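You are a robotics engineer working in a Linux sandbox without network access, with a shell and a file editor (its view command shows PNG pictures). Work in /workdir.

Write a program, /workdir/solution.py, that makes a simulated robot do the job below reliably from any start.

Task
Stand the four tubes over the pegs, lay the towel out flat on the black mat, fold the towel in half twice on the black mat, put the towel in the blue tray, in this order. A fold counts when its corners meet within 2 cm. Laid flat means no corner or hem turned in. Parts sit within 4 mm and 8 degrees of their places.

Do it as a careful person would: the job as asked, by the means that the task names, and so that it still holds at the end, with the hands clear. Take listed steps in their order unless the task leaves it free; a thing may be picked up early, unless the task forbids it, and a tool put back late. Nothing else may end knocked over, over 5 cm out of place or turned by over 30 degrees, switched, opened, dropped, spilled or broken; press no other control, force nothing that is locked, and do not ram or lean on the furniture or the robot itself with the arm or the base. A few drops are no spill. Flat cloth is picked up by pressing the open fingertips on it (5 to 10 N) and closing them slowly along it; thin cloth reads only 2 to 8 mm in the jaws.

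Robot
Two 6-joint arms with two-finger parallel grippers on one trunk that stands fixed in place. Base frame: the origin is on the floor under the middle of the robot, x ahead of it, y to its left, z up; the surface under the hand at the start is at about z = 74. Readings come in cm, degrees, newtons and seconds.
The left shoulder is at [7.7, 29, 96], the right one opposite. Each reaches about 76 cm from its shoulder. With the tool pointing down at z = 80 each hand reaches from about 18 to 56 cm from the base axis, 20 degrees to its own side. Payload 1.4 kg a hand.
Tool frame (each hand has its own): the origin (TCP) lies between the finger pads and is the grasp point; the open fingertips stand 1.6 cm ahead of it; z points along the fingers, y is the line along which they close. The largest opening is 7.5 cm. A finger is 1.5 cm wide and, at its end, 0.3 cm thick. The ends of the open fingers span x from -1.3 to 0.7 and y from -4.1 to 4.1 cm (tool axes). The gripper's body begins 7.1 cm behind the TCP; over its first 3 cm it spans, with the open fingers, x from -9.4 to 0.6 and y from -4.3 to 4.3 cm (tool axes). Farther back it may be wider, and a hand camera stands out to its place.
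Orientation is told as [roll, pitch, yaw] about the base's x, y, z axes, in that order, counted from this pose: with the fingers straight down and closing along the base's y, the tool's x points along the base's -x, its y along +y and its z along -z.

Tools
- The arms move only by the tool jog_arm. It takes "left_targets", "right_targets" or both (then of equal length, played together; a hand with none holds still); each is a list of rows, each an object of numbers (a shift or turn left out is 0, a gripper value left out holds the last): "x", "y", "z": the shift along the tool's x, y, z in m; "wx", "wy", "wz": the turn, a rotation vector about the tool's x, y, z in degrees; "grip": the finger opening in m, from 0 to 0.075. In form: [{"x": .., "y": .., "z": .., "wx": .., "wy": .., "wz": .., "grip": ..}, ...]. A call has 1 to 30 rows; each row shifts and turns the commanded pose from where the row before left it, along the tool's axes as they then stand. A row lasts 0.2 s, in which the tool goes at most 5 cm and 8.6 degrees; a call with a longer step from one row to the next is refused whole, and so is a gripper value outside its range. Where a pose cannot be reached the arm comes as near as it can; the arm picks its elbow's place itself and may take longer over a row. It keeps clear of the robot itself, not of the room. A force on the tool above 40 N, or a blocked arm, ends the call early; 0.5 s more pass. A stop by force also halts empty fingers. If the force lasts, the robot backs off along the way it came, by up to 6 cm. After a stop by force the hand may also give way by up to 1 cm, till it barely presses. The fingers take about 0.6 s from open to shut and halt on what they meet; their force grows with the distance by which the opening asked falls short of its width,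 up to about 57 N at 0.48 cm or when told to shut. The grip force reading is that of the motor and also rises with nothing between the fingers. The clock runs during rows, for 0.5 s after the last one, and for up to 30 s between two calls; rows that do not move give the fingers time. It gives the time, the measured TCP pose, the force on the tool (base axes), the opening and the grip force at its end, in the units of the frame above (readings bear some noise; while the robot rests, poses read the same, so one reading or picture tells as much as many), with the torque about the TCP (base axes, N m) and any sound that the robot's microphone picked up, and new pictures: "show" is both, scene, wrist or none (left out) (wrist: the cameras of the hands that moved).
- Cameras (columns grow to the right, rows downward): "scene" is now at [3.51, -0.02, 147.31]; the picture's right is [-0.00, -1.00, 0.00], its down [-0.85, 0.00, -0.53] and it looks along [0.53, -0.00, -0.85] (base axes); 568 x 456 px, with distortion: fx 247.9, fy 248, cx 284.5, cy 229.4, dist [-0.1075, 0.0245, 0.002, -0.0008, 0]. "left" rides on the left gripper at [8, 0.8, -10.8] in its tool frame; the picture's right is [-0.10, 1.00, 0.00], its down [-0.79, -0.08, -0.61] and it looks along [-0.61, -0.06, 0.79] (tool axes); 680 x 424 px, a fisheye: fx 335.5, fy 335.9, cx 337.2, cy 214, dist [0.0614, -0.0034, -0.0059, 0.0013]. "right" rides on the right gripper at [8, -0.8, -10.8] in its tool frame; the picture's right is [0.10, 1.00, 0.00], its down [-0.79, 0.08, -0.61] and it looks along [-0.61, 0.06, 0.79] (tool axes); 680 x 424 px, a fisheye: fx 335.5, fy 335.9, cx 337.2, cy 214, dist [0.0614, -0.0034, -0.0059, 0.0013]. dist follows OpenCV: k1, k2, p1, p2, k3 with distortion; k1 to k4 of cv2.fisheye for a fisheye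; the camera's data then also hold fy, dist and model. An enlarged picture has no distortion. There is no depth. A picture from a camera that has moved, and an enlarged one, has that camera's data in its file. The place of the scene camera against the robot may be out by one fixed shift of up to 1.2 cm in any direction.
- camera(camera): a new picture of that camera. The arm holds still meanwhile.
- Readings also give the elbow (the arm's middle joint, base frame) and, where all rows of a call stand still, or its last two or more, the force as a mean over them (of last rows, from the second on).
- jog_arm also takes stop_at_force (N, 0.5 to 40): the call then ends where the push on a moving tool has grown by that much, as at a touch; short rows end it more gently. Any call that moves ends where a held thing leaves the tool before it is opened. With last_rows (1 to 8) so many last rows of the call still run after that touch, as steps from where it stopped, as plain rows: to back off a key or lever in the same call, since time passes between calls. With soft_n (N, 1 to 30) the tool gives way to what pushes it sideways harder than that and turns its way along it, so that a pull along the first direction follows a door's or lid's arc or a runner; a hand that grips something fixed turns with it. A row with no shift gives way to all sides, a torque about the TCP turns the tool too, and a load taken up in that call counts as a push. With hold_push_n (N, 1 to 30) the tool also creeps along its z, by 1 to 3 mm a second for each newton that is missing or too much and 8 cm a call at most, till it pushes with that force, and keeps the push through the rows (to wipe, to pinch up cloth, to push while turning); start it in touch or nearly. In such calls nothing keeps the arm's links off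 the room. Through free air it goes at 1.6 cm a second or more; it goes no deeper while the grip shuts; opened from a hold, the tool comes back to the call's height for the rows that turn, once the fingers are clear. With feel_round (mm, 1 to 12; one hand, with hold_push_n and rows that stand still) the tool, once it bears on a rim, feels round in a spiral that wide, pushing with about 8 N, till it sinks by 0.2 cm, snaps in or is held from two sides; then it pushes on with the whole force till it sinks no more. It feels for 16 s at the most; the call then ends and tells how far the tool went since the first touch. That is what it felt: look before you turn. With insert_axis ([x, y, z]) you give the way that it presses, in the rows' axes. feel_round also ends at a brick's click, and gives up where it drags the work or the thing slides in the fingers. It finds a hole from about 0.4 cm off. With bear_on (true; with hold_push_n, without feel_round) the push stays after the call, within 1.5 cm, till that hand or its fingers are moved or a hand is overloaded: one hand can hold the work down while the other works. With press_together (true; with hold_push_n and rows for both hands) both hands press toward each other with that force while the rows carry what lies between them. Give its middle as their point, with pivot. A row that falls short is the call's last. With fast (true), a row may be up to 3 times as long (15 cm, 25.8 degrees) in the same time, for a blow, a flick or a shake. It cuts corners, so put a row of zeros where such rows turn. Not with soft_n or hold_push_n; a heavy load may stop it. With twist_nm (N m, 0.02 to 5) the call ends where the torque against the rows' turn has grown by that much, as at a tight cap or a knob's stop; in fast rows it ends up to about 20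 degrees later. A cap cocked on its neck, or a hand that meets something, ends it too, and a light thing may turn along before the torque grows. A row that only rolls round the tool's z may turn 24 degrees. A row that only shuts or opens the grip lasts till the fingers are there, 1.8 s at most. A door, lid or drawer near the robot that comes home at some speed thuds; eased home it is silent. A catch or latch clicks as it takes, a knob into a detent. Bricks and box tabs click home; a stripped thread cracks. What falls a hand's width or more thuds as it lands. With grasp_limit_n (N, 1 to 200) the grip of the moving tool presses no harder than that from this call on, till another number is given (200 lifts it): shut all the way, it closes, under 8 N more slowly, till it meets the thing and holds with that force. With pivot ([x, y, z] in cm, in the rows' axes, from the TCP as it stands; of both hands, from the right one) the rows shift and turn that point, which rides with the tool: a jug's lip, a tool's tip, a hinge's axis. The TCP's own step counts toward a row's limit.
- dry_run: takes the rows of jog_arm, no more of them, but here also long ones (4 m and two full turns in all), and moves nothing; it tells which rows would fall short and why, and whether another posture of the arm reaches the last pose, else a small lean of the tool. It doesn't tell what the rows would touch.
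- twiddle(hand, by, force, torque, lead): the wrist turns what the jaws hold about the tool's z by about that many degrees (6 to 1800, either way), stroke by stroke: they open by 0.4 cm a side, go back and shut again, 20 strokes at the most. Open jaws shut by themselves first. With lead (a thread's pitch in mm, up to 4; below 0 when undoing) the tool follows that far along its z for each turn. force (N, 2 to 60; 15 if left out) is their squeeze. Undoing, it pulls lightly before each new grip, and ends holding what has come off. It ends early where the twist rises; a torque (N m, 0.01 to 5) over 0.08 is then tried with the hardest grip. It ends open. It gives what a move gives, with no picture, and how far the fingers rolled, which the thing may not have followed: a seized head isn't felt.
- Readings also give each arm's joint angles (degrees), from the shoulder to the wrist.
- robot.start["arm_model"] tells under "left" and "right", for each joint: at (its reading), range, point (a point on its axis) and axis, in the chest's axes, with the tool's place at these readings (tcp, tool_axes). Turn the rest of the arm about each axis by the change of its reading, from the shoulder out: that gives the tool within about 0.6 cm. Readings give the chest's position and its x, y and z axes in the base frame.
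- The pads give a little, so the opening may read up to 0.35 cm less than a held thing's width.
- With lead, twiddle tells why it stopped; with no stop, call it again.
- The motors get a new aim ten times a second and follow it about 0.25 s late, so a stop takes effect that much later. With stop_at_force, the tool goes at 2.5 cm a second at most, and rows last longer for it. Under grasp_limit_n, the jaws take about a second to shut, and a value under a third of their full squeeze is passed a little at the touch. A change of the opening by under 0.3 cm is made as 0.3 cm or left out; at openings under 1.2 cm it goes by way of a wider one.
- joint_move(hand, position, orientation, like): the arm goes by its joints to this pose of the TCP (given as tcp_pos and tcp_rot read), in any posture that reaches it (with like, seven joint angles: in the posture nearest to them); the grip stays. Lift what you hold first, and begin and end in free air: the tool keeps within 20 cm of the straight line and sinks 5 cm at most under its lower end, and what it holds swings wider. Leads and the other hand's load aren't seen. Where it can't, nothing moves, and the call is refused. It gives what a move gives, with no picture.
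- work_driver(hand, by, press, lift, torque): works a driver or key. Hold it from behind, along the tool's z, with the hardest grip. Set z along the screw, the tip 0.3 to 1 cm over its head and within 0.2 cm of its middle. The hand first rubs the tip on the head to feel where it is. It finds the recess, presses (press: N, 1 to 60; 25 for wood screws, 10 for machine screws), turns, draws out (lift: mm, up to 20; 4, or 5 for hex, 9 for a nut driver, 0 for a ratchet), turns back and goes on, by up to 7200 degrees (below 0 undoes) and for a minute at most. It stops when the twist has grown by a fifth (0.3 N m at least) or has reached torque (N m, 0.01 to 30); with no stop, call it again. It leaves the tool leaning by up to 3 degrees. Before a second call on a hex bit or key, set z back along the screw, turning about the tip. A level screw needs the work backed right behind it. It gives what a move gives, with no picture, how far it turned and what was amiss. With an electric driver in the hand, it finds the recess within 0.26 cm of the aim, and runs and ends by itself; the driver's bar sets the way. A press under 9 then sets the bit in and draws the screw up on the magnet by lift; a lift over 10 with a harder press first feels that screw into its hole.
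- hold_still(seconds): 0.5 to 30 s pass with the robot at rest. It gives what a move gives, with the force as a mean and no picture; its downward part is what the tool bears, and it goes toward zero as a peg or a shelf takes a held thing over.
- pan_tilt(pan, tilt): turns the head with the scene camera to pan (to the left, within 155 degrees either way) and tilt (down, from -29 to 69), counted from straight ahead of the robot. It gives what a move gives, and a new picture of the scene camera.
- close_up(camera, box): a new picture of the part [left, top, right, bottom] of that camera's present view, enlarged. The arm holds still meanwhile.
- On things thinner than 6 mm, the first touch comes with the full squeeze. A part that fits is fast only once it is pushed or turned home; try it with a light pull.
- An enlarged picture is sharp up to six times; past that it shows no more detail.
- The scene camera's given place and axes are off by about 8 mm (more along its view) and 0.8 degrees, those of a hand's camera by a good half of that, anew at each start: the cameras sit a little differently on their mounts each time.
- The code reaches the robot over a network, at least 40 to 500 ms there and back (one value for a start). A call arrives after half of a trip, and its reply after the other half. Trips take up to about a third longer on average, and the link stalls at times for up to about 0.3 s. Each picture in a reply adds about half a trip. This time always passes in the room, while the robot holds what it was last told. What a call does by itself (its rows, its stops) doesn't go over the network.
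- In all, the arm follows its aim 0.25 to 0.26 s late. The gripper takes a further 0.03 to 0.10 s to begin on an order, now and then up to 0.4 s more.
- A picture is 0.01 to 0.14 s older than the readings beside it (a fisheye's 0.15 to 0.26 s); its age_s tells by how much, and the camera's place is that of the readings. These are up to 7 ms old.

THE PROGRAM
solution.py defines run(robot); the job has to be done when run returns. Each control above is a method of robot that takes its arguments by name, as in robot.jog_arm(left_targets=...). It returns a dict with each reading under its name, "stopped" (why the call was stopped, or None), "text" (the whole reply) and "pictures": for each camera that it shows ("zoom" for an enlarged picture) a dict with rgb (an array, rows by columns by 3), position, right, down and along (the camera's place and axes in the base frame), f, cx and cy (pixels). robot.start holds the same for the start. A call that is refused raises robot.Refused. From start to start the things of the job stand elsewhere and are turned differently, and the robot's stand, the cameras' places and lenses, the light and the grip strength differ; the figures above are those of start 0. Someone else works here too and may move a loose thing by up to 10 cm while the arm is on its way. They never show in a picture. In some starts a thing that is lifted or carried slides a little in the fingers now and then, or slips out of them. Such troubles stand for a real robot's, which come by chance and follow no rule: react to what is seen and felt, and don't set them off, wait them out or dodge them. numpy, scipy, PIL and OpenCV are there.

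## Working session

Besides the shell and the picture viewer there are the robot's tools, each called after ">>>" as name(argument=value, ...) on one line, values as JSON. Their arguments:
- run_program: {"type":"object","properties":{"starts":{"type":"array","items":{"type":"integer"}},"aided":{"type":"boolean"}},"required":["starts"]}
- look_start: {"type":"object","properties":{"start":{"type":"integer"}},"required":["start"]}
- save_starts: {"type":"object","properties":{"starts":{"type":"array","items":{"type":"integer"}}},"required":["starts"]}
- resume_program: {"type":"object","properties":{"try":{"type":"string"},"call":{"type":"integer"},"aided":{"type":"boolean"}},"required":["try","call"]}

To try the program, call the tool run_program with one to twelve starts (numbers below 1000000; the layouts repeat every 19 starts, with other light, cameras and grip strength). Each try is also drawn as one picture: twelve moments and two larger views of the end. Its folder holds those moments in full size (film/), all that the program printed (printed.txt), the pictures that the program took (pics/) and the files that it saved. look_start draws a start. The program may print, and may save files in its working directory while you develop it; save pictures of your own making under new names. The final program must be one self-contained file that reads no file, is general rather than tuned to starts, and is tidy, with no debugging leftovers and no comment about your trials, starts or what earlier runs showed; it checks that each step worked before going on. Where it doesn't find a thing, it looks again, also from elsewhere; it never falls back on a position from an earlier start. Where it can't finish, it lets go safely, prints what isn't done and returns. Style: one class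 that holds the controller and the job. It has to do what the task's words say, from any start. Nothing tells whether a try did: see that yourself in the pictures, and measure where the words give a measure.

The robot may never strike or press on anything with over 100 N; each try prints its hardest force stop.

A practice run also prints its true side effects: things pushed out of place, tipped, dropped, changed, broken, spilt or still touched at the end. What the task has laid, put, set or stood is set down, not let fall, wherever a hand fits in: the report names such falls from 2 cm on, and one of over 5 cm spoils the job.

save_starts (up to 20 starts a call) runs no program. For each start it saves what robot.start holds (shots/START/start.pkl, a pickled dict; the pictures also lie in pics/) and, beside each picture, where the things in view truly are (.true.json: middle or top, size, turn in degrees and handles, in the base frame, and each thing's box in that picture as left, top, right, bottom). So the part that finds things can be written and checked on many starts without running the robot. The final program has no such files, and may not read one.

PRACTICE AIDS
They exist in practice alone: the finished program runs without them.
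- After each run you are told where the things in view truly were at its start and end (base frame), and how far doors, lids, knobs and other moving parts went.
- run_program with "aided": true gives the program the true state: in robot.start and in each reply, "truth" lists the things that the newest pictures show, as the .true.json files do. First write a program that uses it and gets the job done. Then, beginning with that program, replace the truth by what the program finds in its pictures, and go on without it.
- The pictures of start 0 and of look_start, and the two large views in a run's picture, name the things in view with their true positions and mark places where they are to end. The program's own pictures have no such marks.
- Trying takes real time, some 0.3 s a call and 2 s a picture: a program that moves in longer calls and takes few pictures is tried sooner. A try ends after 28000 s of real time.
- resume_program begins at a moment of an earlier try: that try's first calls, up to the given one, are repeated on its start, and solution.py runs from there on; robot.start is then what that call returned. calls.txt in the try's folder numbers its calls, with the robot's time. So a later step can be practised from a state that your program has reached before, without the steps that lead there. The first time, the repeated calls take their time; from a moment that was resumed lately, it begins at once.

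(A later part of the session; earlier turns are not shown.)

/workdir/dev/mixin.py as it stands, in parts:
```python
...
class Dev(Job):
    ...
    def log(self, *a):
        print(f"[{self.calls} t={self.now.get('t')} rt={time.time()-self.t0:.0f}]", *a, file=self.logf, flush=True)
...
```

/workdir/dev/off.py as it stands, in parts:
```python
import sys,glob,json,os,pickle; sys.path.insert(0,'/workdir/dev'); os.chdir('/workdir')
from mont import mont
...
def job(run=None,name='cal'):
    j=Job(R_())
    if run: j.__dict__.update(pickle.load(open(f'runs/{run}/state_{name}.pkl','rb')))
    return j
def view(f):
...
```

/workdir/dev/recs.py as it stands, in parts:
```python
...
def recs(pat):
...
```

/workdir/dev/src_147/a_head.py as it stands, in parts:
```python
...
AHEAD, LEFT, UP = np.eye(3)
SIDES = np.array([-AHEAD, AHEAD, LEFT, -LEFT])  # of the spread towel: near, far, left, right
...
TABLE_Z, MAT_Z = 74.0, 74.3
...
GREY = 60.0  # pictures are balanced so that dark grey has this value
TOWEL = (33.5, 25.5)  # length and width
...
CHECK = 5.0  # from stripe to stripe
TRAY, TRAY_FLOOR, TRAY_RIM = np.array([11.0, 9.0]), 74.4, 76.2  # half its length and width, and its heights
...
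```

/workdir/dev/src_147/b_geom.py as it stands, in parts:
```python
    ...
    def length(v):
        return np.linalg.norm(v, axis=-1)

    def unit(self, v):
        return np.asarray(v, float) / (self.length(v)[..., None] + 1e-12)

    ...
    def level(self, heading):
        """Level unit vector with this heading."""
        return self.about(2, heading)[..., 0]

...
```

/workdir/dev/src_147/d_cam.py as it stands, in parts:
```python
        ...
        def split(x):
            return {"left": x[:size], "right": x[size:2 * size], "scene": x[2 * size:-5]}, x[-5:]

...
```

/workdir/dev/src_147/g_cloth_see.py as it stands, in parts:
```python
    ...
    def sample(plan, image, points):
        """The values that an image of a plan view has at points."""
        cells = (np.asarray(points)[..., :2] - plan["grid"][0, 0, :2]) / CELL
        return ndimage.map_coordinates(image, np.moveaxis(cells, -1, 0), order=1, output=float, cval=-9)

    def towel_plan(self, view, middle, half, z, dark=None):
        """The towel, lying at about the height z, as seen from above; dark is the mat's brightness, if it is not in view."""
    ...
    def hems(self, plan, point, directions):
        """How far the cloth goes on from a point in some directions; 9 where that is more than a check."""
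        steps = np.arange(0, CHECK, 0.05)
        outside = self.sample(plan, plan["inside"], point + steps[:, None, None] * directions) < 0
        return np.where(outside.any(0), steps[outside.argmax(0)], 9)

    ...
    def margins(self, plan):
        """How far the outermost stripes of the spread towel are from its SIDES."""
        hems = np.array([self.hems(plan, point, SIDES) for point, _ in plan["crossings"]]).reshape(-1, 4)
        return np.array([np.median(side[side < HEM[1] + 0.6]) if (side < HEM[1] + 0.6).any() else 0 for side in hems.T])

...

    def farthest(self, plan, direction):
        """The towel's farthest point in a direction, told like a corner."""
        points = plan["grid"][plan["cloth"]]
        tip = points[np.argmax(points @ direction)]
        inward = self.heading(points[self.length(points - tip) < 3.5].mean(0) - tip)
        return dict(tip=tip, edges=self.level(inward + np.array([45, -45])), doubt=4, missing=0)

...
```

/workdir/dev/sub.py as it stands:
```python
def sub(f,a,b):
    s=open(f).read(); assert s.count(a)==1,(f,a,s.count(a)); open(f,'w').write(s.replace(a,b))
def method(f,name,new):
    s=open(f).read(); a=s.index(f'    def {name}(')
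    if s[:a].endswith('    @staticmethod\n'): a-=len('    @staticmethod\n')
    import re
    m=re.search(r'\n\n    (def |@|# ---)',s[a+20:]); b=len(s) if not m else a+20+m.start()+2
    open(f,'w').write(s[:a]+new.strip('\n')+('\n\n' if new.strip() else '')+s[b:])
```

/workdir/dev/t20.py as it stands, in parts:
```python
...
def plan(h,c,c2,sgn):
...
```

View /workdir/pics/m.png

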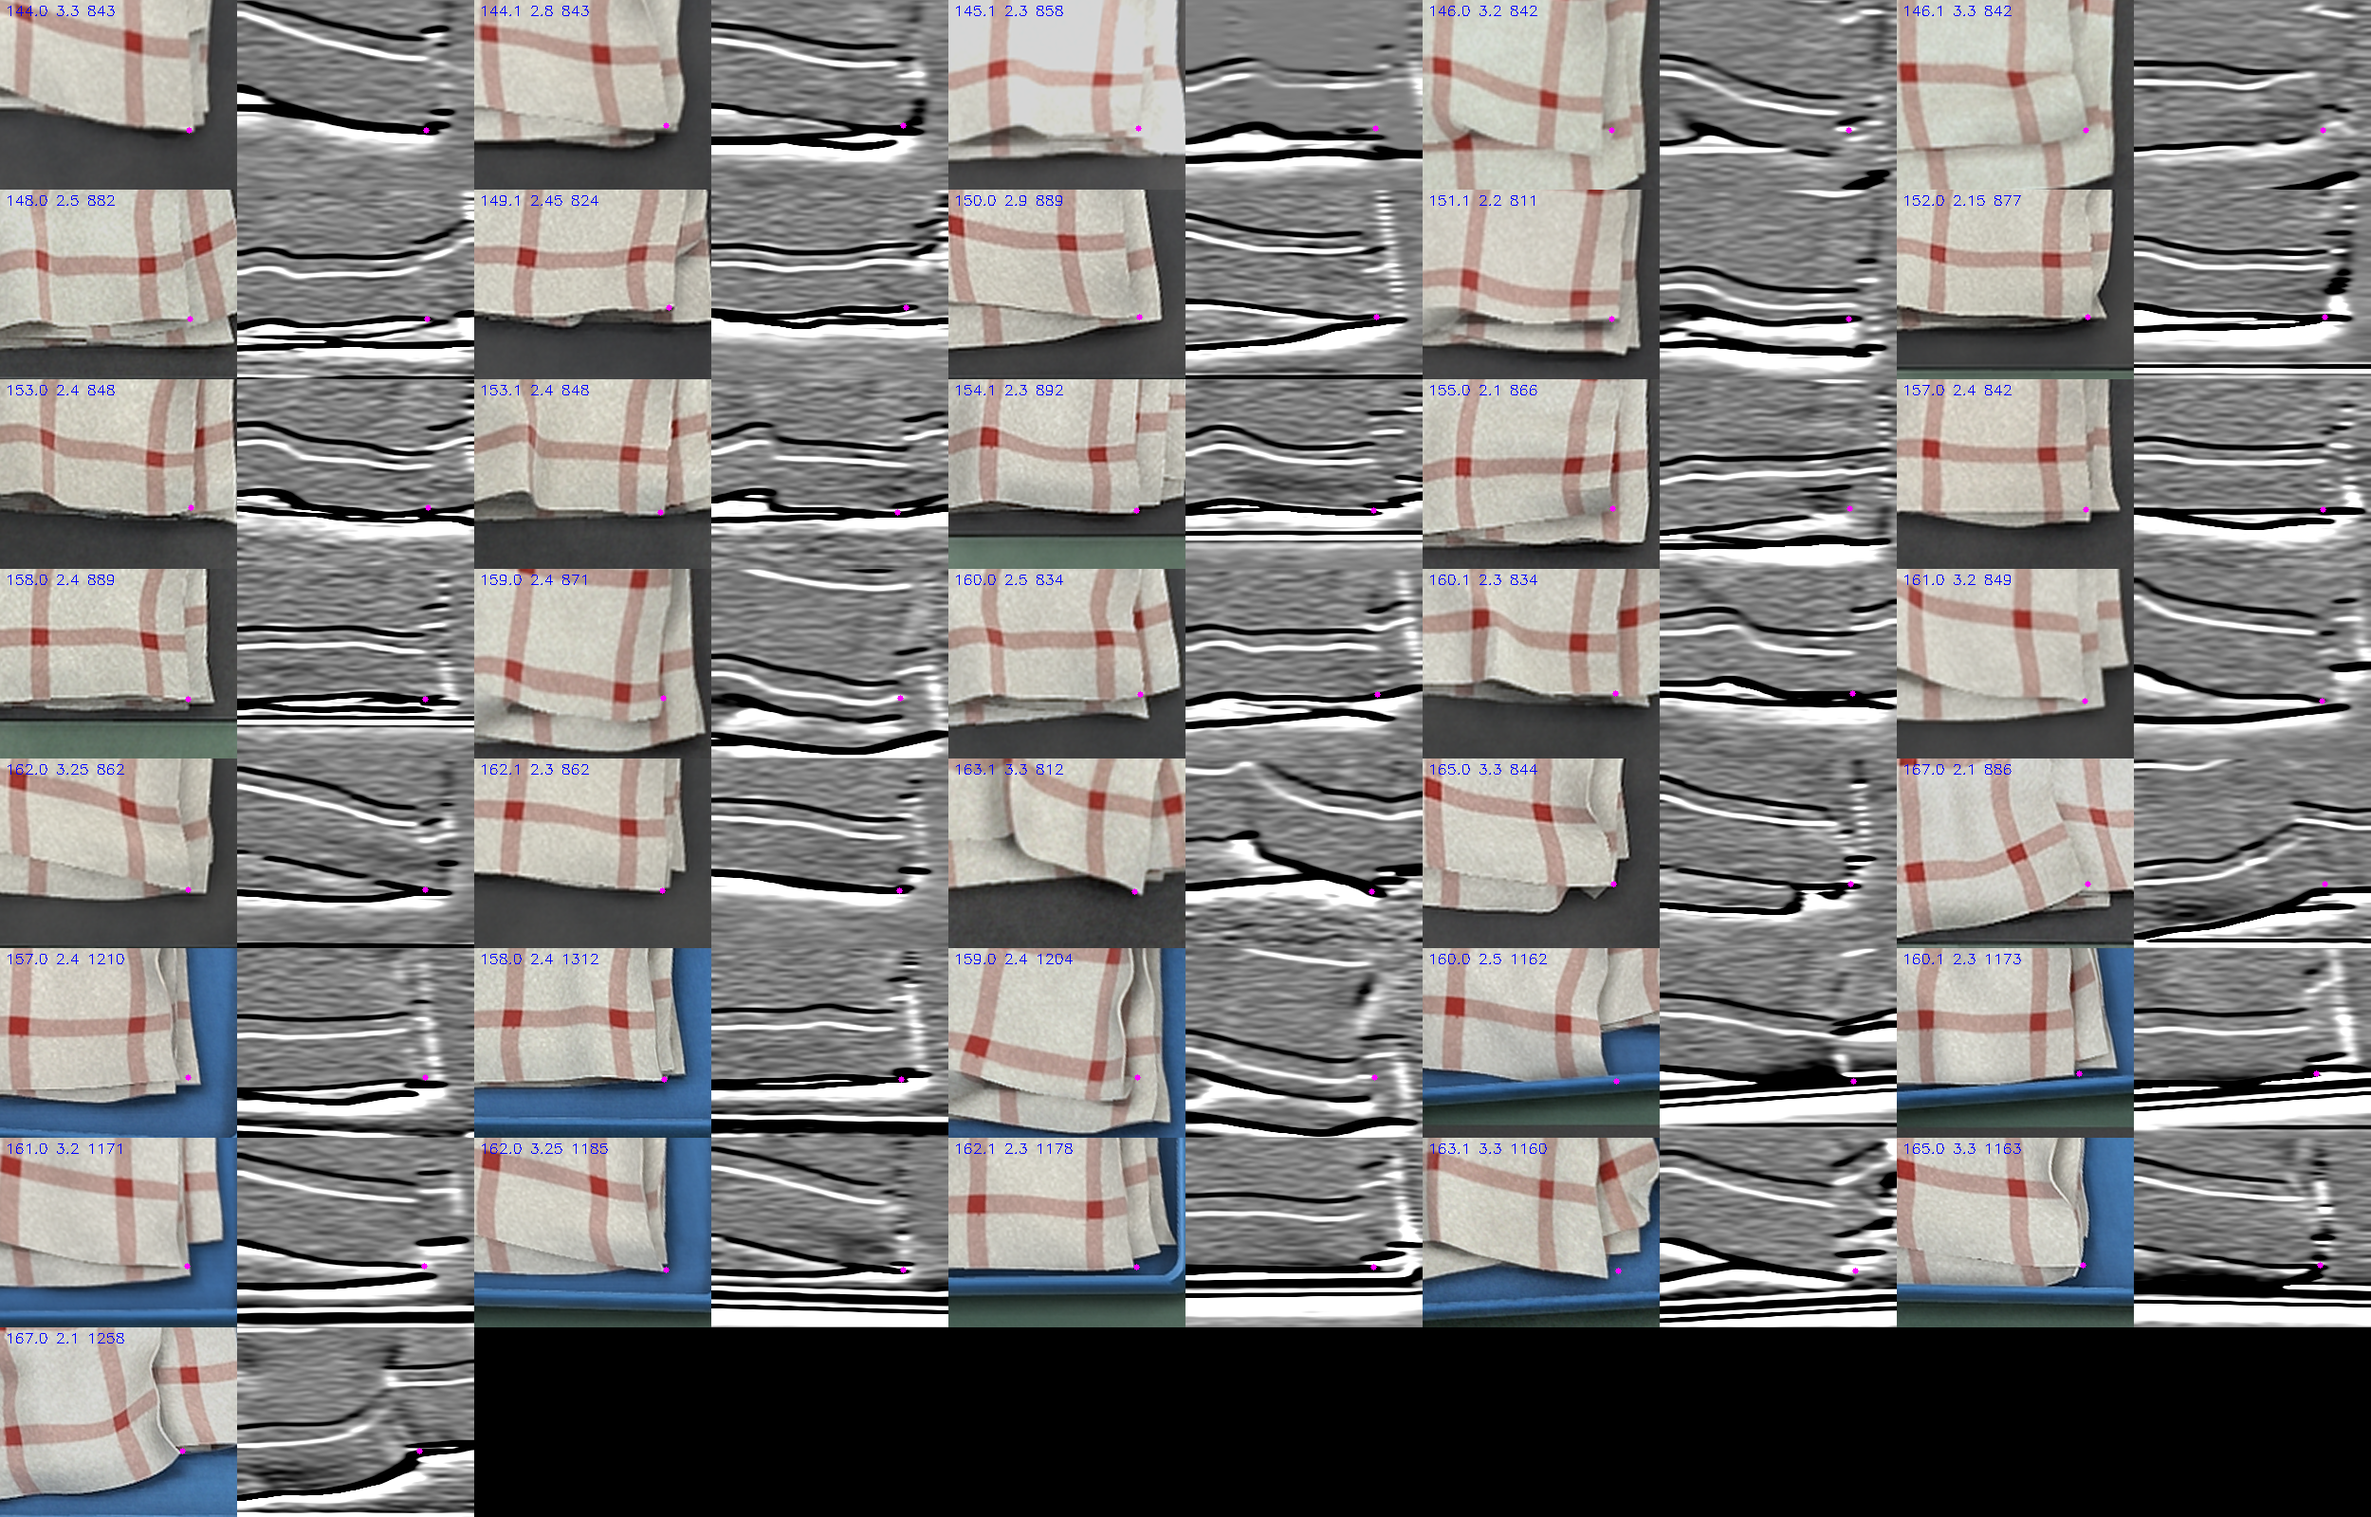

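```bash
cd /workdir; cat > dev/e80.py <<'E'
import sys; sys.path.insert(0,'/workdir/dev')
from sub import *
f='/workdir/src/g_cloth_see.py'
sub(f,'''    def farthest(self, plan, direction):''','''    def top_checks(self, plan, outward, margins):
        """The two by three crossings of the twice folded towel's uppermost layer, and how unevenly they lie.

        They are counted from its free corner; crossings of lower layers lie too far from the fold.
        """
        points, fits = np.reshape([point for point, _ in plan["crossings"]], (-1, 3)), [(9, None)]
        for first in points:
            checks, misses = np.tile(first, (2, 3, 1)), []
            for row, column in list(np.ndindex(2, 3))[1:]:
                before, way = (checks[row, column - 1], outward[1]) if column else (first, outward[0])
                guess = before - (CHECK - 0.2) * way
                checks[row, column] = points[self.length(points - guess).argmin()]
                step = before - checks[row, column]
                misses.append(abs(self.length(step) - CHECK) + 0.3 * self.length(checks[row, column] - guess))
            rest = [self.hems(plan, point - 1.5 * outward[1], -outward[1:])[0] + 1.5 for point in checks[:, 2]]
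            fits.append((np.mean(misses) + 0.3 * abs(np.mean(rest) + 2 * CHECK + margins[1] + 0.7 - TOWEL[0] / 2), checks))
        return min(fits, key=lambda fit: fit[0])

    def hem_seen(self, plan, point, ways, margin):
        """How far the uppermost layer goes on from a crossing along the first of two ways, till its shadow begins."""
        steps = np.arange(0.3, margin + 0.6, 0.05)
        lines = point + steps[:, None, None] * ways[0] + np.arange(-2, 0.5, 0.1)[:, None] * ways[1]
        light = np.log(self.sample(plan, plan["rgb"][..., 0], lines).clip(1))
        shadow = (np.median(ndimage.gaussian_filter1d(light, 1.5, axis=0, order=1), axis=1) < -0.008) & (steps > 0.6)
        return min(steps[shadow.argmax()] + 0.1, margin) if shadow.any() else margin

    def packet(self, plan, outward, margins):
        """The free corners of the twice folded towel: the uppermost one, then those that stick out; and its unevenness."""
        uneven, checks = self.top_checks(plan, outward, margins)
        if checks is None:
            return np.full((3, 3), np.nan), uneven
        ways = self.unit(self.unit(checks[0, 0] - [checks[1, 0], checks[0, 1]]) + 0.3 * outward)
        tucked = max(margins[0] - self.hem_seen(plan, checks[0, 0], ways, margins[0]) - 0.3, 0)
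        self.tucked = tucked
        tip = checks[0, 0] + (margins - 0.1 - [2.2 * tucked, 0]) @ ways
        return np.array([tip, *(self.farthest(plan, way)["tip"] for way in [[1, 0.6], [0.6, 1]] @ outward)]), uneven

    def farthest(self, plan, direction):''')
E
python3 dev/e80.py; cat > dev/t81.py <<'E'
exec(open('/workdir/dev/off.py').read())
from recs import *
def pxy(L): return np.linalg.norm(L[:,None,:2]-L[:,:2],axis=2).max()
rows=[]
for pat in sys.argv[1].split(','):
  for n,d in recs(pat):
    if 'fold2' not in d: continue
    m=d['flat']['m'][[0,2]]; F=d['flat']['F'].copy()
    if 'base' in d: F[:2]=d['base']['near']
    f1=[d[t] for t in ('fold1','fold11','fold12') if t in d][-1]
    for tag in ('fold2','fold21','fold22','fold23','pat','tray','tray2'):
        if tag not in d or d[tag]['L'] is None: continue
        b=d[tag]
        if 'scene' not in b['pic']: continue
        v=view(b['run']+'/'+b['pic']); j=job(b['run'].split('/')[-1],'cal'); L=b['L']
        if tag.startswith('tray'):
            if 'p' not in b: continue
            al=j.level(b['yaw']); out=np.array([np.cross(UP,al),-al]); plan=j.towel_plan(v,b['p'],(13,15),TRAY_FLOOR+0.7,GREY)
        else:
            out=SIDES[[0,3]]; plan=j.towel_plan(v,j.mat[:2]+[3,0],j.mat[3:]+[6,2.5],MAT_Z+0.7)
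        j.tucked=0; P,u=j.packet(plan,out,m)
        if tag.startswith('tray'): e=np.nan; S=P
        else: S=np.r_[P,[F[1]+0.3*LEFT]]
        rows.append((n,tag,pxy(L),pxy(S),pxy(P),u,j.tucked))
        print(f"{n} {tag:7} true {pxy(L):.1f} est {pxy(S):.1f} vis {pxy(P):.1f} uneven {u:.2f} tuck {j.tucked:.1f} tip err",f((P[0]-L[3])[:2]),'old',f((b['T']-L[3])[:2]) if b.get('T') is not None else '', 'rim-tip',f((P[1]-P[0])[:2]),f((P[2]-P[0])[:2]),'area',round(plan['area']))
pickle.dump(rows,open('/tmp/rows.pkl','wb'))
E
python3 dev/t81.py '141*,147*'
```

```text
144.0 fold2   true 2.9 est 1.0 vis 1.0 uneven 0.42 tuck 0.0 tip err ( 0.1, 0.3) old ( 0.5, 0.2) rim-tip (-0.1,-0.5) ( 0.3,-1.0) area 215
144.1 fold2   true 1.3 est 1.1 vis 1.0 uneven 0.45 tuck 0.0 tip err ( 0.2, 0.5) old ( 0.6, 0.2) rim-tip (-0.1,-0.9) ( 0.0,-1.0) area 224
145.1 fold2   true 2.3 est 5.9 vis 5.9 uneven 0.36 tuck 0.0 tip err ( 4.7,-0.4) old ( 0.1,-0.2) rim-tip (-5.6,-1.6) (-5.5,-1.7) area 222
146.0 fold2   true 2.3 est 2.4 vis 2.4 uneven 0.51 tuck 0.8 tip err (-0.5, 0.7) old (-1.8, 0.5) rim-tip (-1.6,-1.6) (-1.2,-2.0) area 235
146.1 fold2   true 2.1 est 2.1 vis 2.1 uneven 0.51 tuck 0.3 tip err (-0.5, 0.7) old (-1.0, 0.5) rim-tip (-1.4,-1.6) (-1.2,-1.8) area 233
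148.0 fold2   true 2.8 est 2.4 vis 2.4 uneven 0.68 tuck 0.0 tip err (-0.1, 0.4) old (-0.1, 0.2) rim-tip (-0.7,-2.2) (-0.6,-2.3) area 212
149.1 fold2   true 5.6 est 2.3 vis 2.3 uneven 0.48 tuck 0.0 tip err ( 0.5,-0.1) old ( 0.3,-0.5) rim-tip (-0.4,-2.2) (-0.3,-2.3) area 215
150.0 fold2   true 1.7 est 2.1 vis 1.8 uneven 0.59 tuck 0.0 tip err ( 0.3, 0.8) old ( 0.5, 0.6) rim-tip (-0.2,-1.7) (-0.1,-1.8) area 221
151.0 fold2   true 2.5 est 2.9 vis 2.9 uneven 0.97 tuck 0.0 tip err (-0.5, 0.3) old (-1.5,-2.3) rim-tip (-0.2,-2.8) (-0.1,-2.9) area 232
151.1 fold2   true 1.3 est 2.0 vis 2.0 uneven 0.50 tuck 0.9 tip err ( 0.6,-0.0) old (-1.1,-0.2) rim-tip (-1.9,-0.5) (-1.5,-1.1) area 212
152.0 fold2   true 1.0 est 4.7 vis 4.7 uneven 0.48 tuck 0.0 tip err ( 5.0,-0.4) old ( 0.3,-0.1) rim-tip (-4.7,-0.2) (-4.6,-0.3) area 211
153.0 fold2   true 2.0 est 2.3 vis 2.3 uneven 0.64 tuck 0.0 tip err (-0.3, 0.2) old (-0.2,-0.1) rim-tip (-0.1,-2.2) (-0.0,-2.3) area 216
153.1 fold2   true 2.8 est 4.9 vis 4.9 uneven 0.51 tuck 0.0 tip err ( 4.6,-0.5) old (-0.1,-0.1) rim-tip (-4.4,-2.3) (-4.3,-2.4) area 217
154.1 fold2   true 3.3 est 4.3 vis 4.3 uneven 0.53 tuck 0.0 tip err ( 4.7,-0.1) old ( 0.2, 0.1) rim-tip (-4.0,-1.7) (-3.2,-2.7) area 233
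155.0 fold2   true 1.8 est 2.7 vis 2.7 uneven 0.73 tuck 0.5 tip err ( 1.0, 0.3) old (-0.2,-0.5) rim-tip (-2.2,-1.6) (-2.1,-1.7) area 214
156.0 fold2   true 7.7 est 7.1 vis 7.1 uneven 1.53 tuck 0.9 tip err ( 1.5,-0.1) old ( 2.7,-6.3) rim-tip ( 2.1,-6.7) ( 2.2,-6.8) area 251
156.0 fold21  true 7.8 est 7.1 vis 7.1 uneven 1.55 tuck 0.9 tip err ( 1.6,-0.1) old ( 2.9,-6.3) rim-tip ( 2.2,-6.7) ( 2.3,-6.8) area 251
156.0 pat     true 7.8 est 7.1 vis 7.1 uneven 1.54 tuck 0.9 tip err ( 1.6,-0.1) old ( 2.9,-6.3) rim-tip ( 2.2,-6.7) ( 2.3,-6.8) area 251
157.0 fold2   true 1.3 est 1.5 vis 1.5 uneven 0.33 tuck 0.0 tip err ( 0.0, 0.2) old ( 0.0, 0.2) rim-tip ( 0.0,-1.4) ( 0.1,-1.5) area 219
157.0 fold21  true 1.3 est 1.4 vis 1.1 uneven 0.41 tuck 0.0 tip err ( 0.1, 0.1) old ( 0.1, 0.2) rim-tip (-0.4,-1.0) (-0.3,-1.1) area 217
157.0 pat     true 1.2 est 2.5 vis 2.5 uneven 0.39 tuck 0.8 tip err ( 2.1, 0.1) old ( 0.1, 0.1) rim-tip (-2.3,-1.0) (-2.2,-1.1) area 218
157.0 tray    true 1.2 est 1.2 vis 1.2 uneven 0.68 tuck 0.0 tip err ( 0.0, 0.8) old (-0.1, 0.9) rim-tip (-0.2,-1.1) (-0.1,-1.2) area 219
158.0 fold2   true 1.1 est 1.4 vis 1.4 uneven 0.52 tuck 0.0 tip err ( 0.1, 0.4) old ( 0.1,-0.0) rim-tip (-0.2,-1.3) (-0.1,-1.4) area 218
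158.0 pat     true 2.0 est 4.9 vis 4.9 uneven 0.51 tuck 0.0 tip err ( 5.2,-1.0) old ( 0.4,-0.6) rim-tip (-4.8,-0.7) (-4.7,-0.8) area 219
158.0 tray    true 1.0 est 1.6 vis 1.6 uneven 0.74 tuck 0.0 tip err ( 0.3, 0.7) old ( 0.2, 0.3) rim-tip (-0.1,-1.4) ( 0.1,-1.6) area 229
159.0 fold2   true 2.2 est 2.3 vis 2.3 uneven 0.57 tuck 1.0 tip err (-0.0, 0.3) old (-2.0, 0.2) rim-tip (-1.3,-1.9) (-1.2,-2.0) area 219
159.0 fold21  true 2.4 est 2.2 vis 2.0 uneven 0.46 tuck 0.8 tip err (-0.2, 0.1) old (-1.9,-0.1) rim-tip (-2.0,-0.6) (-1.9,-0.7) area 218
159.0 pat     true 2.4 est 1.9 vis 1.9 uneven 0.51 tuck 0.8 tip err (-0.5, 0.1) old (-2.0,-0.1) rim-tip (-1.8,-0.7) (-1.7,-0.8) area 218
159.0 tray    true 2.1 est 2.3 vis 2.3 uneven 0.80 tuck 1.0 tip err (-0.0, 0.3) old (-2.0, 0.4) rim-tip (-1.7,-1.5) (-1.6,-1.6) area 223
159.0 tray2   true 1.4 est 1.9 vis 1.9 uneven 0.71 tuck 1.2 tip err ( 0.3, 0.5) old (-2.0, 0.7) rim-tip (-1.3,-1.3) (-1.1,-1.5) area 216
160.0 fold2   true 1.8 est 5.3 vis 5.3 uneven 0.57 tuck 0.0 tip err ( 4.6,-0.4) old ( 0.1,-0.3) rim-tip (-5.3, 0.1) (-4.0,-1.3) area 228
160.0 pat     true 1.8 est 5.4 vis 5.4 uneven 0.57 tuck 0.0 tip err ( 4.6,-0.4) old ( 0.0,-0.2) rim-tip (-5.4, 0.2) (-4.1,-1.2) area 227
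160.0 tray    true 5.1 est 3.3 vis 3.3 uneven 0.50 tuck 0.0 tip err ( 4.2,-0.4) old (-0.1, 0.3) rim-tip (-1.9,-2.6) (-1.8,-2.7) area 233
160.1 fold2   true 2.1 est 2.3 vis 2.3 uneven 0.54 tuck 0.0 tip err ( 0.0, 0.2) old ( 0.8,-1.1) rim-tip (-0.2,-1.6) ( 0.4,-2.2) area 214
160.1 fold21  true 2.5 est 2.7 vis 2.7 uneven 0.55 tuck 0.0 tip err ( 0.0, 0.1) old ( 1.6,-2.0) rim-tip ( 0.2,-1.8) ( 0.9,-2.5) area 215
160.1 fold22  true 3.4 est 4.2 vis 4.2 uneven 0.72 tuck 0.0 tip err ( 5.2,-1.1) old ( 0.7,-0.8) rim-tip (-3.8,-1.7) (-3.5,-2.1) area 218
160.1 fold23  true 1.7 est 1.7 vis 1.7 uneven 0.44 tuck 0.0 tip err ( 0.2,-0.1) old ( 0.4,-0.3) rim-tip ( 0.0,-0.9) ( 0.5,-1.6) area 220
160.1 pat     true 2.2 est 2.2 vis 2.2 uneven 0.56 tuck 0.0 tip err ( 0.3,-0.0) old ( 1.0,-1.1) rim-tip ( 0.3,-1.5) ( 0.7,-2.1) area 221
160.1 tray    true 1.7 est 1.7 vis 1.7 uneven 0.60 tuck 0.0 tip err ( 0.2, 0.5) old ( 0.4, 0.3) rim-tip ( 0.3,-1.6) ( 0.4,-1.7) area 213
160.1 tray2   true 1.6 est 1.7 vis 1.7 uneven 0.59 tuck 0.0 tip err ( 0.1, 0.5) old ( 0.1, 0.4) rim-tip ( 0.2,-1.6) ( 0.3,-1.7) area 213
161.0 fold2   true 2.4 est 1.4 vis 1.3 uneven 0.73 tuck 0.0 tip err (-0.0, 0.5) old ( 0.1, 0.3) rim-tip (-0.2,-1.2) (-0.1,-1.3) area 240
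161.0 fold21  true 2.4 est 1.6 vis 0.8 uneven 0.46 tuck 0.0 tip err ( 0.0, 0.5) old ( 0.1, 0.6) rim-tip (-0.6,-0.5) (-0.5,-0.6) area 235
161.0 fold22  true 2.4 est 1.4 vis 1.1 uneven 0.60 tuck 0.0 tip err (-0.0, 0.5) old ( 0.2, 0.3) rim-tip (-0.1,-1.0) (-0.0,-1.1) area 237
161.0 pat     true 2.4 est 1.3 vis 1.0 uneven 0.60 tuck 0.0 tip err (-0.0, 0.6) old ( 0.2, 0.4) rim-tip (-0.2,-0.9) (-0.1,-1.0) area 237
161.0 tray    true 2.3 est 2.3 vis 2.3 uneven 0.55 tuck 0.0 tip err ( 0.0, 0.5) old ( 0.3, 0.6) rim-tip (-0.3,-0.4) ( 1.3,-1.8) area 246
162.0 fold2   true 1.6 est 1.3 vis 1.2 uneven 0.67 tuck 0.1 tip err ( 0.0, 0.5) old ( 0.3, 0.2) rim-tip (-0.0,-1.1) ( 0.1,-1.2) area 230
162.0 pat     true 1.6 est 1.3 vis 1.2 uneven 0.66 tuck 0.0 tip err (-0.1, 0.4) old ( 0.2, 0.2) rim-tip ( 0.2,-1.1) ( 0.3,-1.2) area 230
162.0 tray    true 1.8 est 2.0 vis 2.0 uneven 0.76 tuck 0.9 tip err ( 1.8, 0.6) old ( 0.2, 0.6) rim-tip (-1.9,-0.4) (-1.8,-0.5) area 235
162.0 tray2   true 1.8 est 1.8 vis 1.8 uneven 0.71 tuck 0.9 tip err ( 1.7, 0.7) old ( 0.1, 0.8) rim-tip (-1.8,-0.5) (-1.6,-0.7) area 236
162.1 fold2   true 1.4 est 1.3 vis 1.3 uneven 0.47 tuck 0.0 tip err ( 0.3, 0.1) old ( 0.5,-0.0) rim-tip (-0.2,-0.1) ( 0.7,-1.0) area 220
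162.1 fold21  true 1.0 est 1.0 vis 0.8 uneven 0.42 tuck 0.0 tip err ( 0.2, 0.1) old ( 0.4,-0.0) rim-tip (-0.2,-0.2) ( 0.4,-0.7) area 217
162.1 pat     true 1.5 est 1.3 vis 1.3 uneven 0.46 tuck 0.0 tip err ( 0.3, 0.2) old ( 0.5,-0.1) rim-tip (-0.2,-0.2) ( 0.7,-1.2) area 219
162.1 tray    true 1.9 est 2.0 vis 2.0 uneven 0.42 tuck 0.0 tip err ( 0.2, 0.4) old ( 0.3, 0.4) rim-tip ( 0.5,-1.0) ( 1.1,-1.7) area 226
162.1 tray2   true 0.9 est 0.8 vis 0.8 uneven 0.49 tuck 0.0 tip err ( 0.2, 0.4) old ( 0.2, 0.4) rim-tip (-0.0, 0.1) ( 0.5,-0.5) area 216
163.1 fold2   true 3.2 est 5.2 vis 5.2 uneven 1.10 tuck 0.0 tip err (-0.2, 0.2) old ( 0.2,-4.5) rim-tip ( 1.4,-2.7) ( 3.2,-4.1) area 224
163.1 fold21  true 2.7 est 2.2 vis 2.2 uneven 1.10 tuck 0.5 tip err ( 0.7,-3.1) old ( 0.1,-2.9) rim-tip ( 0.1, 1.4) ( 1.9, 0.1) area 217
163.1 fold22  true 3.1 est 3.5 vis 3.5 uneven 1.89 tuck 0.0 tip err ( 4.1,-2.1) old ( 0.4,-0.9) rim-tip (-3.5, 0.1) (-3.4, 0.0) area 213
163.1 fold23  true 3.7 est 4.7 vis 4.5 uneven 0.75 tuck 2.2 tip err ( 4.9,-0.5) old ( 0.8,-0.6) rim-tip (-4.5,-0.3) (-2.9,-1.6) area 234
163.1 pat     true 3.7 est 5.0 vis 5.0 uneven 0.87 tuck 2.2 tip err ( 4.8,-0.5) old ( 0.7,-0.5) rim-tip (-5.0, 0.4) (-2.7,-1.9) area 234
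163.1 tray    true 3.5 est 2.2 vis 2.2 uneven 0.69 tuck 0.0 tip err (-0.3, 0.8) old ( 0.3, 0.4) rim-tip (-0.1,-0.5) ( 1.1,-1.9) area 239
163.1 tray2   true 3.7 est 2.3 vis 2.3 uneven 0.59 tuck 0.0 tip err (-0.2, 0.9) old ( 0.3, 0.6) rim-tip (-0.1,-0.5) ( 1.4,-1.8) area 237
164.0 fold2   true 8.6 est 5.4 vis 5.4 uneven 1.35 tuck 0.0 tip err (-0.9,-3.1) old (-1.2,-8.2) rim-tip (-0.7,-5.3) (-0.6,-5.4) area 197
164.0 pat     true 8.6 est 5.4 vis 5.4 uneven 1.33 tuck 0.0 tip err (-0.9,-3.1) old (-0.9,-7.4) rim-tip (-0.8,-5.2) (-0.7,-5.3) area 197
164.0 tray    true 9.0 est 1.2 vis 1.2 uneven 0.90 tuck 0.0 tip err (-0.3,-7.6) old (-0.4,-6.9) rim-tip (-0.8,-0.9) (-0.7,-1.0) area 213
165.0 fold2   true 2.0 est 1.2 vis 1.1 uneven 0.83 tuck 0.1 tip err (-0.2, 0.9) old (-0.1, 0.6) rim-tip ( 0.5,-0.8) ( 0.6,-0.9) area 238
165.0 fold21  true 2.2 est 0.9 vis 0.7 uneven 0.72 tuck 0.0 tip err (-0.1, 0.5) old ( 0.0, 0.5) rim-tip ( 0.4,-0.5) ( 0.5,-0.6) area 236
165.0 pat     true 2.2 est 0.8 vis 0.6 uneven 0.67 tuck 0.0 tip err ( 0.1, 0.4) old ( 0.3, 0.4) rim-tip ( 0.2,-0.4) ( 0.3,-0.5) area 237
165.0 tray    true 1.7 est 0.6 vis 0.6 uneven 0.79 tuck 0.0 tip err (-0.0, 0.8) old ( 0.0, 0.9) rim-tip (-0.3,-0.1) ( 0.1,-0.5) area 239
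167.0 fold2   true 3.7 est 4.1 vis 4.1 uneven 0.98 tuck 0.0 tip err (-0.1, 0.6) old ( 0.9,-3.2) rim-tip ( 0.2,-4.0) ( 0.3,-4.1) area 229
167.0 fold21  true 3.5 est 3.8 vis 3.8 uneven 1.04 tuck 0.0 tip err (-0.1, 0.4) old ( 0.8,-3.3) rim-tip ( 0.0,-3.7) ( 0.1,-3.8) area 227
167.0 fold22  true 2.9 est 3.5 vis 3.5 uneven 1.18 tuck 0.0 tip err (-0.4, 0.6) old ( 0.3,-4.5) rim-tip (-0.2,-3.4) (-0.1,-3.5) area 224
167.0 pat     true 3.0 est 3.4 vis 3.4 uneven 1.16 tuck 0.0 tip err (-0.3, 0.6) old ( 0.5,-2.6) rim-tip (-0.4,-3.3) (-0.3,-3.4) area 226
167.0 tray    true 3.3 est 3.8 vis 3.8 uneven 0.63 tuck 0.0 tip err (-0.2, 0.6) old ( 1.1,-4.2) rim-tip ( 0.9,-3.6) ( 1.0,-3.7) area 239
167.0 tray2   true 2.3 est 2.8 vis 2.8 uneven 0.78 tuck 0.0 tip err (-0.2, 0.5) old (-0.4, 0.6) rim-tip ( 0.7,-1.3) ( 1.6,-2.3) area 235
```

```bash
cd /workdir; cat > dev/t82.py <<'E'
import sys; sys.path.insert(0,'/workdir/dev')
from recs import *
E=[]
for pat in ('130*','132*','141*','147*'):
  for n,d in recs(pat):
    if 'flat' not in d: continue
    a=d['flat']; L=a['L'][[3,0,2,1]]; F=a['F']; m=a['m']; E.append((L-F).ravel())
    print(n,m,round(m[0]+m[1],2),round(m[2]+m[3],2),*[f(x) for x in L-F])
print(np.median(E,0).reshape(4,3).round(2))
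E
python3 dev/t82.py | tail -48
```

```text
136.0 [3.2  2.55 2.35 1.6 ] 5.75 3.95 ( 0.2, 0.1, 1.2) ( 0.4, 0.0, 1.0) (-0.9,-0.3, 1.4) (-0.3, 0.2, 0.1)
136.1 [3.1  2.65 2.35 1.6 ] 5.75 3.95 ( 0.3, 0.3, 1.2) ( 0.2, 0.1, 0.9) (-0.8,-0.2, 1.0) (-0.2, 0.2, 0.1)
138.0 [1.5  3.35 1.55 2.4 ] 4.85 3.95 ( 0.7,-0.2, 1.1) (-0.0, 1.2, 1.4) (-0.5,-0.2, 0.1) ( 0.1,-0.3, 0.1)
139.0 [2.5  3.25 1.45 2.4 ] 5.75 3.85 ( 0.4,-0.2, 1.0) ( 0.3, 0.2, 0.7) (-0.4,-0.6, 1.3) ( 0.1,-0.2, 0.1)
140.0 [3.1  2.55 2.25 1.5 ] 5.65 3.75 ( 0.1, 0.5, 0.4) (-0.1, 0.3, 0.6) (-0.3, 0.4, 0.2) (-0.2, 0.0, 0.5)
140.1 [3.4  2.45 2.25 1.6 ] 5.85 3.85 ( 0.4, 0.3, 0.1) ( 0.3, 0.4, 0.6) (-0.5,-0.1, 0.1) (-0.2,-0.2, 0.5)
141.0 [2.5  3.35 1.55 2.3 ] 5.85 3.85 ( 0.0, 0.0, 0.1) ( 0.2, 0.2, 1.0) (-1.4,-0.6, 1.5) (-0.4,-0.7, 0.7)
141.1 [2.4  3.35 1.55 2.4 ] 5.75 3.95 ( 0.0,-0.3, 0.5) ( 0.2, 0.1, 0.3) (-0.4, 0.2, 0.8) (-0.4,-0.0, 0.9)
142.0 [2.45 3.15 1.45 2.4 ] 5.6 3.85 ( 0.0, 0.2, 0.1) ( 0.2, 0.5, 0.9) ( 0.0,-0.2, 0.8) (-0.1,-0.5, 0.7)
143.0 [2.3  3.25 1.55 2.4 ] 5.55 3.95 ( 0.1,-0.1, 0.9) ( 0.0, 0.2, 0.6) (-0.6,-0.5, 0.1) ( 0.1,-0.1, 1.0)
143.1 [2.5  3.35 1.55 2.4 ] 5.85 3.95 ( 0.2,-0.2, 0.9) ( 0.3, 0.0, 0.6) (-0.6, 0.1, 0.1) (-0.1,-0.4, 0.8)
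144.0 [3.3  2.45 2.25 1.6 ] 5.75 3.85 (-0.2, 0.2, 0.5) ( 0.1, 0.4, 1.0) (-0.5,-0.1, 0.1) (-0.2,-0.1, 0.3)
144.1 [2.8  2.45 2.35 1.6 ] 5.25 3.95 ( 0.1, 0.5, 1.1) (-0.1, 0.4, 1.1) (-0.8,-0.6, 0.1) (-0.3,-0.1, 0.1)
145.0 [2.3  3.35 1.55 2.4 ] 5.65 3.95 (-0.1,-0.1, 0.5) (-0.1, 0.8, 0.1) ( 0.0,-0.1, 0.1) (-0.2,-0.3, 0.4)
145.1 [2.3  3.25 1.55 2.4 ] 5.55 3.95 ( 0.5, 0.2, 1.2) (-0.2, 0.7, 0.1) (-0.4,-0.8, 0.1) (-0.3,-0.3, 1.0)
146.0 [3.2  2.55 2.25 1.6 ] 5.75 3.85 ( 0.5, 0.6, 1.3) (-0.0, 0.6, 0.1) (-0.9,-0.2, 1.1) (-0.3, 0.1, 0.3)
146.1 [3.3  2.55 2.35 1.6 ] 5.85 3.95 ( 0.9, 0.4, 1.2) ( 0.1, 0.1, 0.1) (-0.9,-0.6, 1.1) (-0.1, 0.3, 0.1)
148.0 [2.5  3.25 1.55 2.4 ] 5.75 3.95 (-0.2,-0.3, 0.5) ( 0.3,-0.2, 0.4) (-0.5, 0.2, 0.2) ( 0.1,-0.1, 0.5)
149.0 [2.5  2.95 1.65 2.4 ] 5.45 4.05 (-0.0,-0.3, 0.4) ( 0.7, 0.3, 1.1) (-0.6,-0.0, 0.2) (-1.8, 0.2, 0.1)
149.1 [2.45 3.25 1.55 2.3 ] 5.7 3.85 (-0.1, 0.1, 0.2) ( 0.4, 0.3, 1.2) (-0.0, 0.1, 0.1) ( 0.0,-0.3, 0.1)
150.0 [2.9  2.45 2.25 1.5 ] 5.35 3.75 (-0.4, 0.3, 0.9) (-0.2, 0.7, 0.8) (-0.3, 0.1, 0.1) (-0.1,-0.3, 0.6)
151.0 [3.4  2.65 1.55 2.4 ] 6.05 3.95 ( 0.3,-0.7, 0.8) ( 0.0,-0.4, 0.1) (-0.6, 0.0, 0.1) (-1.1, 0.3, 0.1)
151.1 [2.2  3.35 1.45 2.4 ] 5.55 3.85 ( 0.2,-0.1, 0.8) (-0.4, 0.7, 0.4) (-0.6,-0.3, 0.1) (-0.3,-0.1, 0.6)
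152.0 [2.15 3.15 1.55 2.3 ] 5.3 3.85 (-0.1,-0.0, 0.9) ( 0.7, 0.1, 1.3) (-1.4,-1.6, 0.6) ( 0.1,-0.3, 0.2)
153.0 [2.4  3.45 1.55 2.4 ] 5.85 3.95 ( 0.3,-0.0, 0.6) (-0.1, 0.6, 0.8) (-0.2,-0.1, 0.5) (-0.4,-0.2, 0.1)
153.1 [2.4  3.35 1.55 2.4 ] 5.75 3.95 ( 0.5, 0.0, 1.1) ( 0.2, 0.5, 1.3) (-0.2,-0.1, 0.1) (-0.2,-0.1, 0.6)
154.0 [2.4  3.35 1.55 2.3 ] 5.75 3.85 ( 0.1, 0.1, 0.2) ( 0.0, 0.4, 0.7) (-0.3,-0.3, 0.1) (-0.4,-0.5, 0.7)
154.1 [2.3  3.25 1.55 2.4 ] 5.55 3.95 ( 0.3, 0.1, 1.2) (-0.1, 0.3, 0.7) (-0.3,-0.8, 0.1) ( 0.0,-0.3, 0.9)
155.0 [2.1  3.35 1.55 2.4 ] 5.45 3.95 ( 0.4, 0.0, 1.3) ( 0.2, 0.1, 0.9) (-0.5,-0.7, 0.1) (-0.0,-0.2, 0.6)
156.0 [3.1  2.65 2.35 1.6 ] 5.75 3.95 ( 0.2, 0.3, 1.0) ( 0.7, 1.1, 0.1) (-0.5, 0.2, 0.1) (-0.4, 0.1, 0.4)
157.0 [2.4  3.35 1.55 2.4 ] 5.75 3.95 ( 1.3,-0.3, 1.3) ( 0.1, 0.5, 0.6) (-0.3,-0.8, 0.9) ( 0.1,-0.5, 0.1)
158.0 [2.4  3.35 1.55 2.3 ] 5.75 3.85 (-0.0, 0.2, 0.6) ( 0.2, 0.1, 0.8) (-0.6,-0.1, 0.1) ( 0.2,-0.7, 0.3)
159.0 [2.4  3.35 1.55 2.4 ] 5.75 3.95 ( 0.1,-0.0, 0.5) ( 0.2, 0.1, 0.9) (-0.1, 0.0, 0.5) ( 0.2,-0.1, 0.5)
159.1 [2.5  3.25 1.45 2.4 ] 5.75 3.85 ( 0.2, 0.1, 1.0) ( 0.5,-0.2, 0.8) (-0.5,-0.2, 1.5) ( 0.1, 0.0, 0.3)
160.0 [2.5  3.35 1.65 2.4 ] 5.85 4.05 ( 0.0,-0.2, 0.6) ( 0.4, 0.2, 1.0) (-0.8,-0.1, 0.1) ( 0.0,-0.3, 0.8)
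160.1 [2.3  3.35 1.55 2.3 ] 5.65 3.85 (-0.2,-0.0, 0.3) (-0.2, 0.5, 0.7) (-0.3,-0.2, 0.1) (-0.2,-0.6, 0.3)
161.0 [3.2  2.55 2.35 1.6 ] 5.75 3.95 ( 0.4, 0.3, 1.4) ( 0.2, 0.3, 0.8) (-0.3, 0.2, 0.8) ( 0.0,-0.1, 0.3)
162.0 [3.25 2.45 2.35 1.6 ] 5.7 3.95 ( 0.1, 0.5, 0.6) ( 0.0, 0.5, 0.1) (-0.4,-0.5, 1.1) (-0.1,-0.2, 0.4)
162.1 [2.3  3.45 1.55 2.4 ] 5.75 3.95 ( 0.1, 0.1, 0.9) (-0.0, 0.4, 0.8) (-0.9,-0.0, 0.3) (-0.6,-0.1, 1.2)
163.0 [3.2  2.45 2.45 1.7 ] 5.65 4.15 ( 0.3,-0.8, 1.6) ( 0.7, 0.7, 1.4) (-0.7,-1.2, 1.2) (-0.2, 0.1, 0.5)
163.1 [3.3  2.55 2.35 1.6 ] 5.85 3.95 (-0.2, 0.2, 0.6) ( 0.1, 0.5, 0.8) (-1.2,-1.4, 0.9) (-0.2, 0.1, 0.1)
164.0 [2.45 3.35 1.55 2.4 ] 5.8 3.95 ( 0.6,-0.1, 1.3) ( 0.2, 0.3, 0.9) (-0.3, 0.0, 0.1) ( 0.1,-0.5, 0.2)
165.0 [3.3  2.55 2.35 1.6 ] 5.85 3.95 ( 0.1, 0.5, 0.3) ( 0.1, 0.4, 0.1) (-1.1,-1.1, 1.2) (-0.1, 0.0, 0.4)
167.0 [2.1  3.25 2.25 1.6 ] 5.35 3.85 (-0.1, 0.1, 0.6) ( 0.0, 0.1, 0.8) (-0.0, 0.6, 0.1) (-0.2, 0.2, 1.0)
[[ 0.14  0.05  0.8 ]
 [ 0.18  0.31  0.8 ]
 [-0.44 -0.21  0.1 ]
 [-0.15 -0.21  0.3 ]]
```

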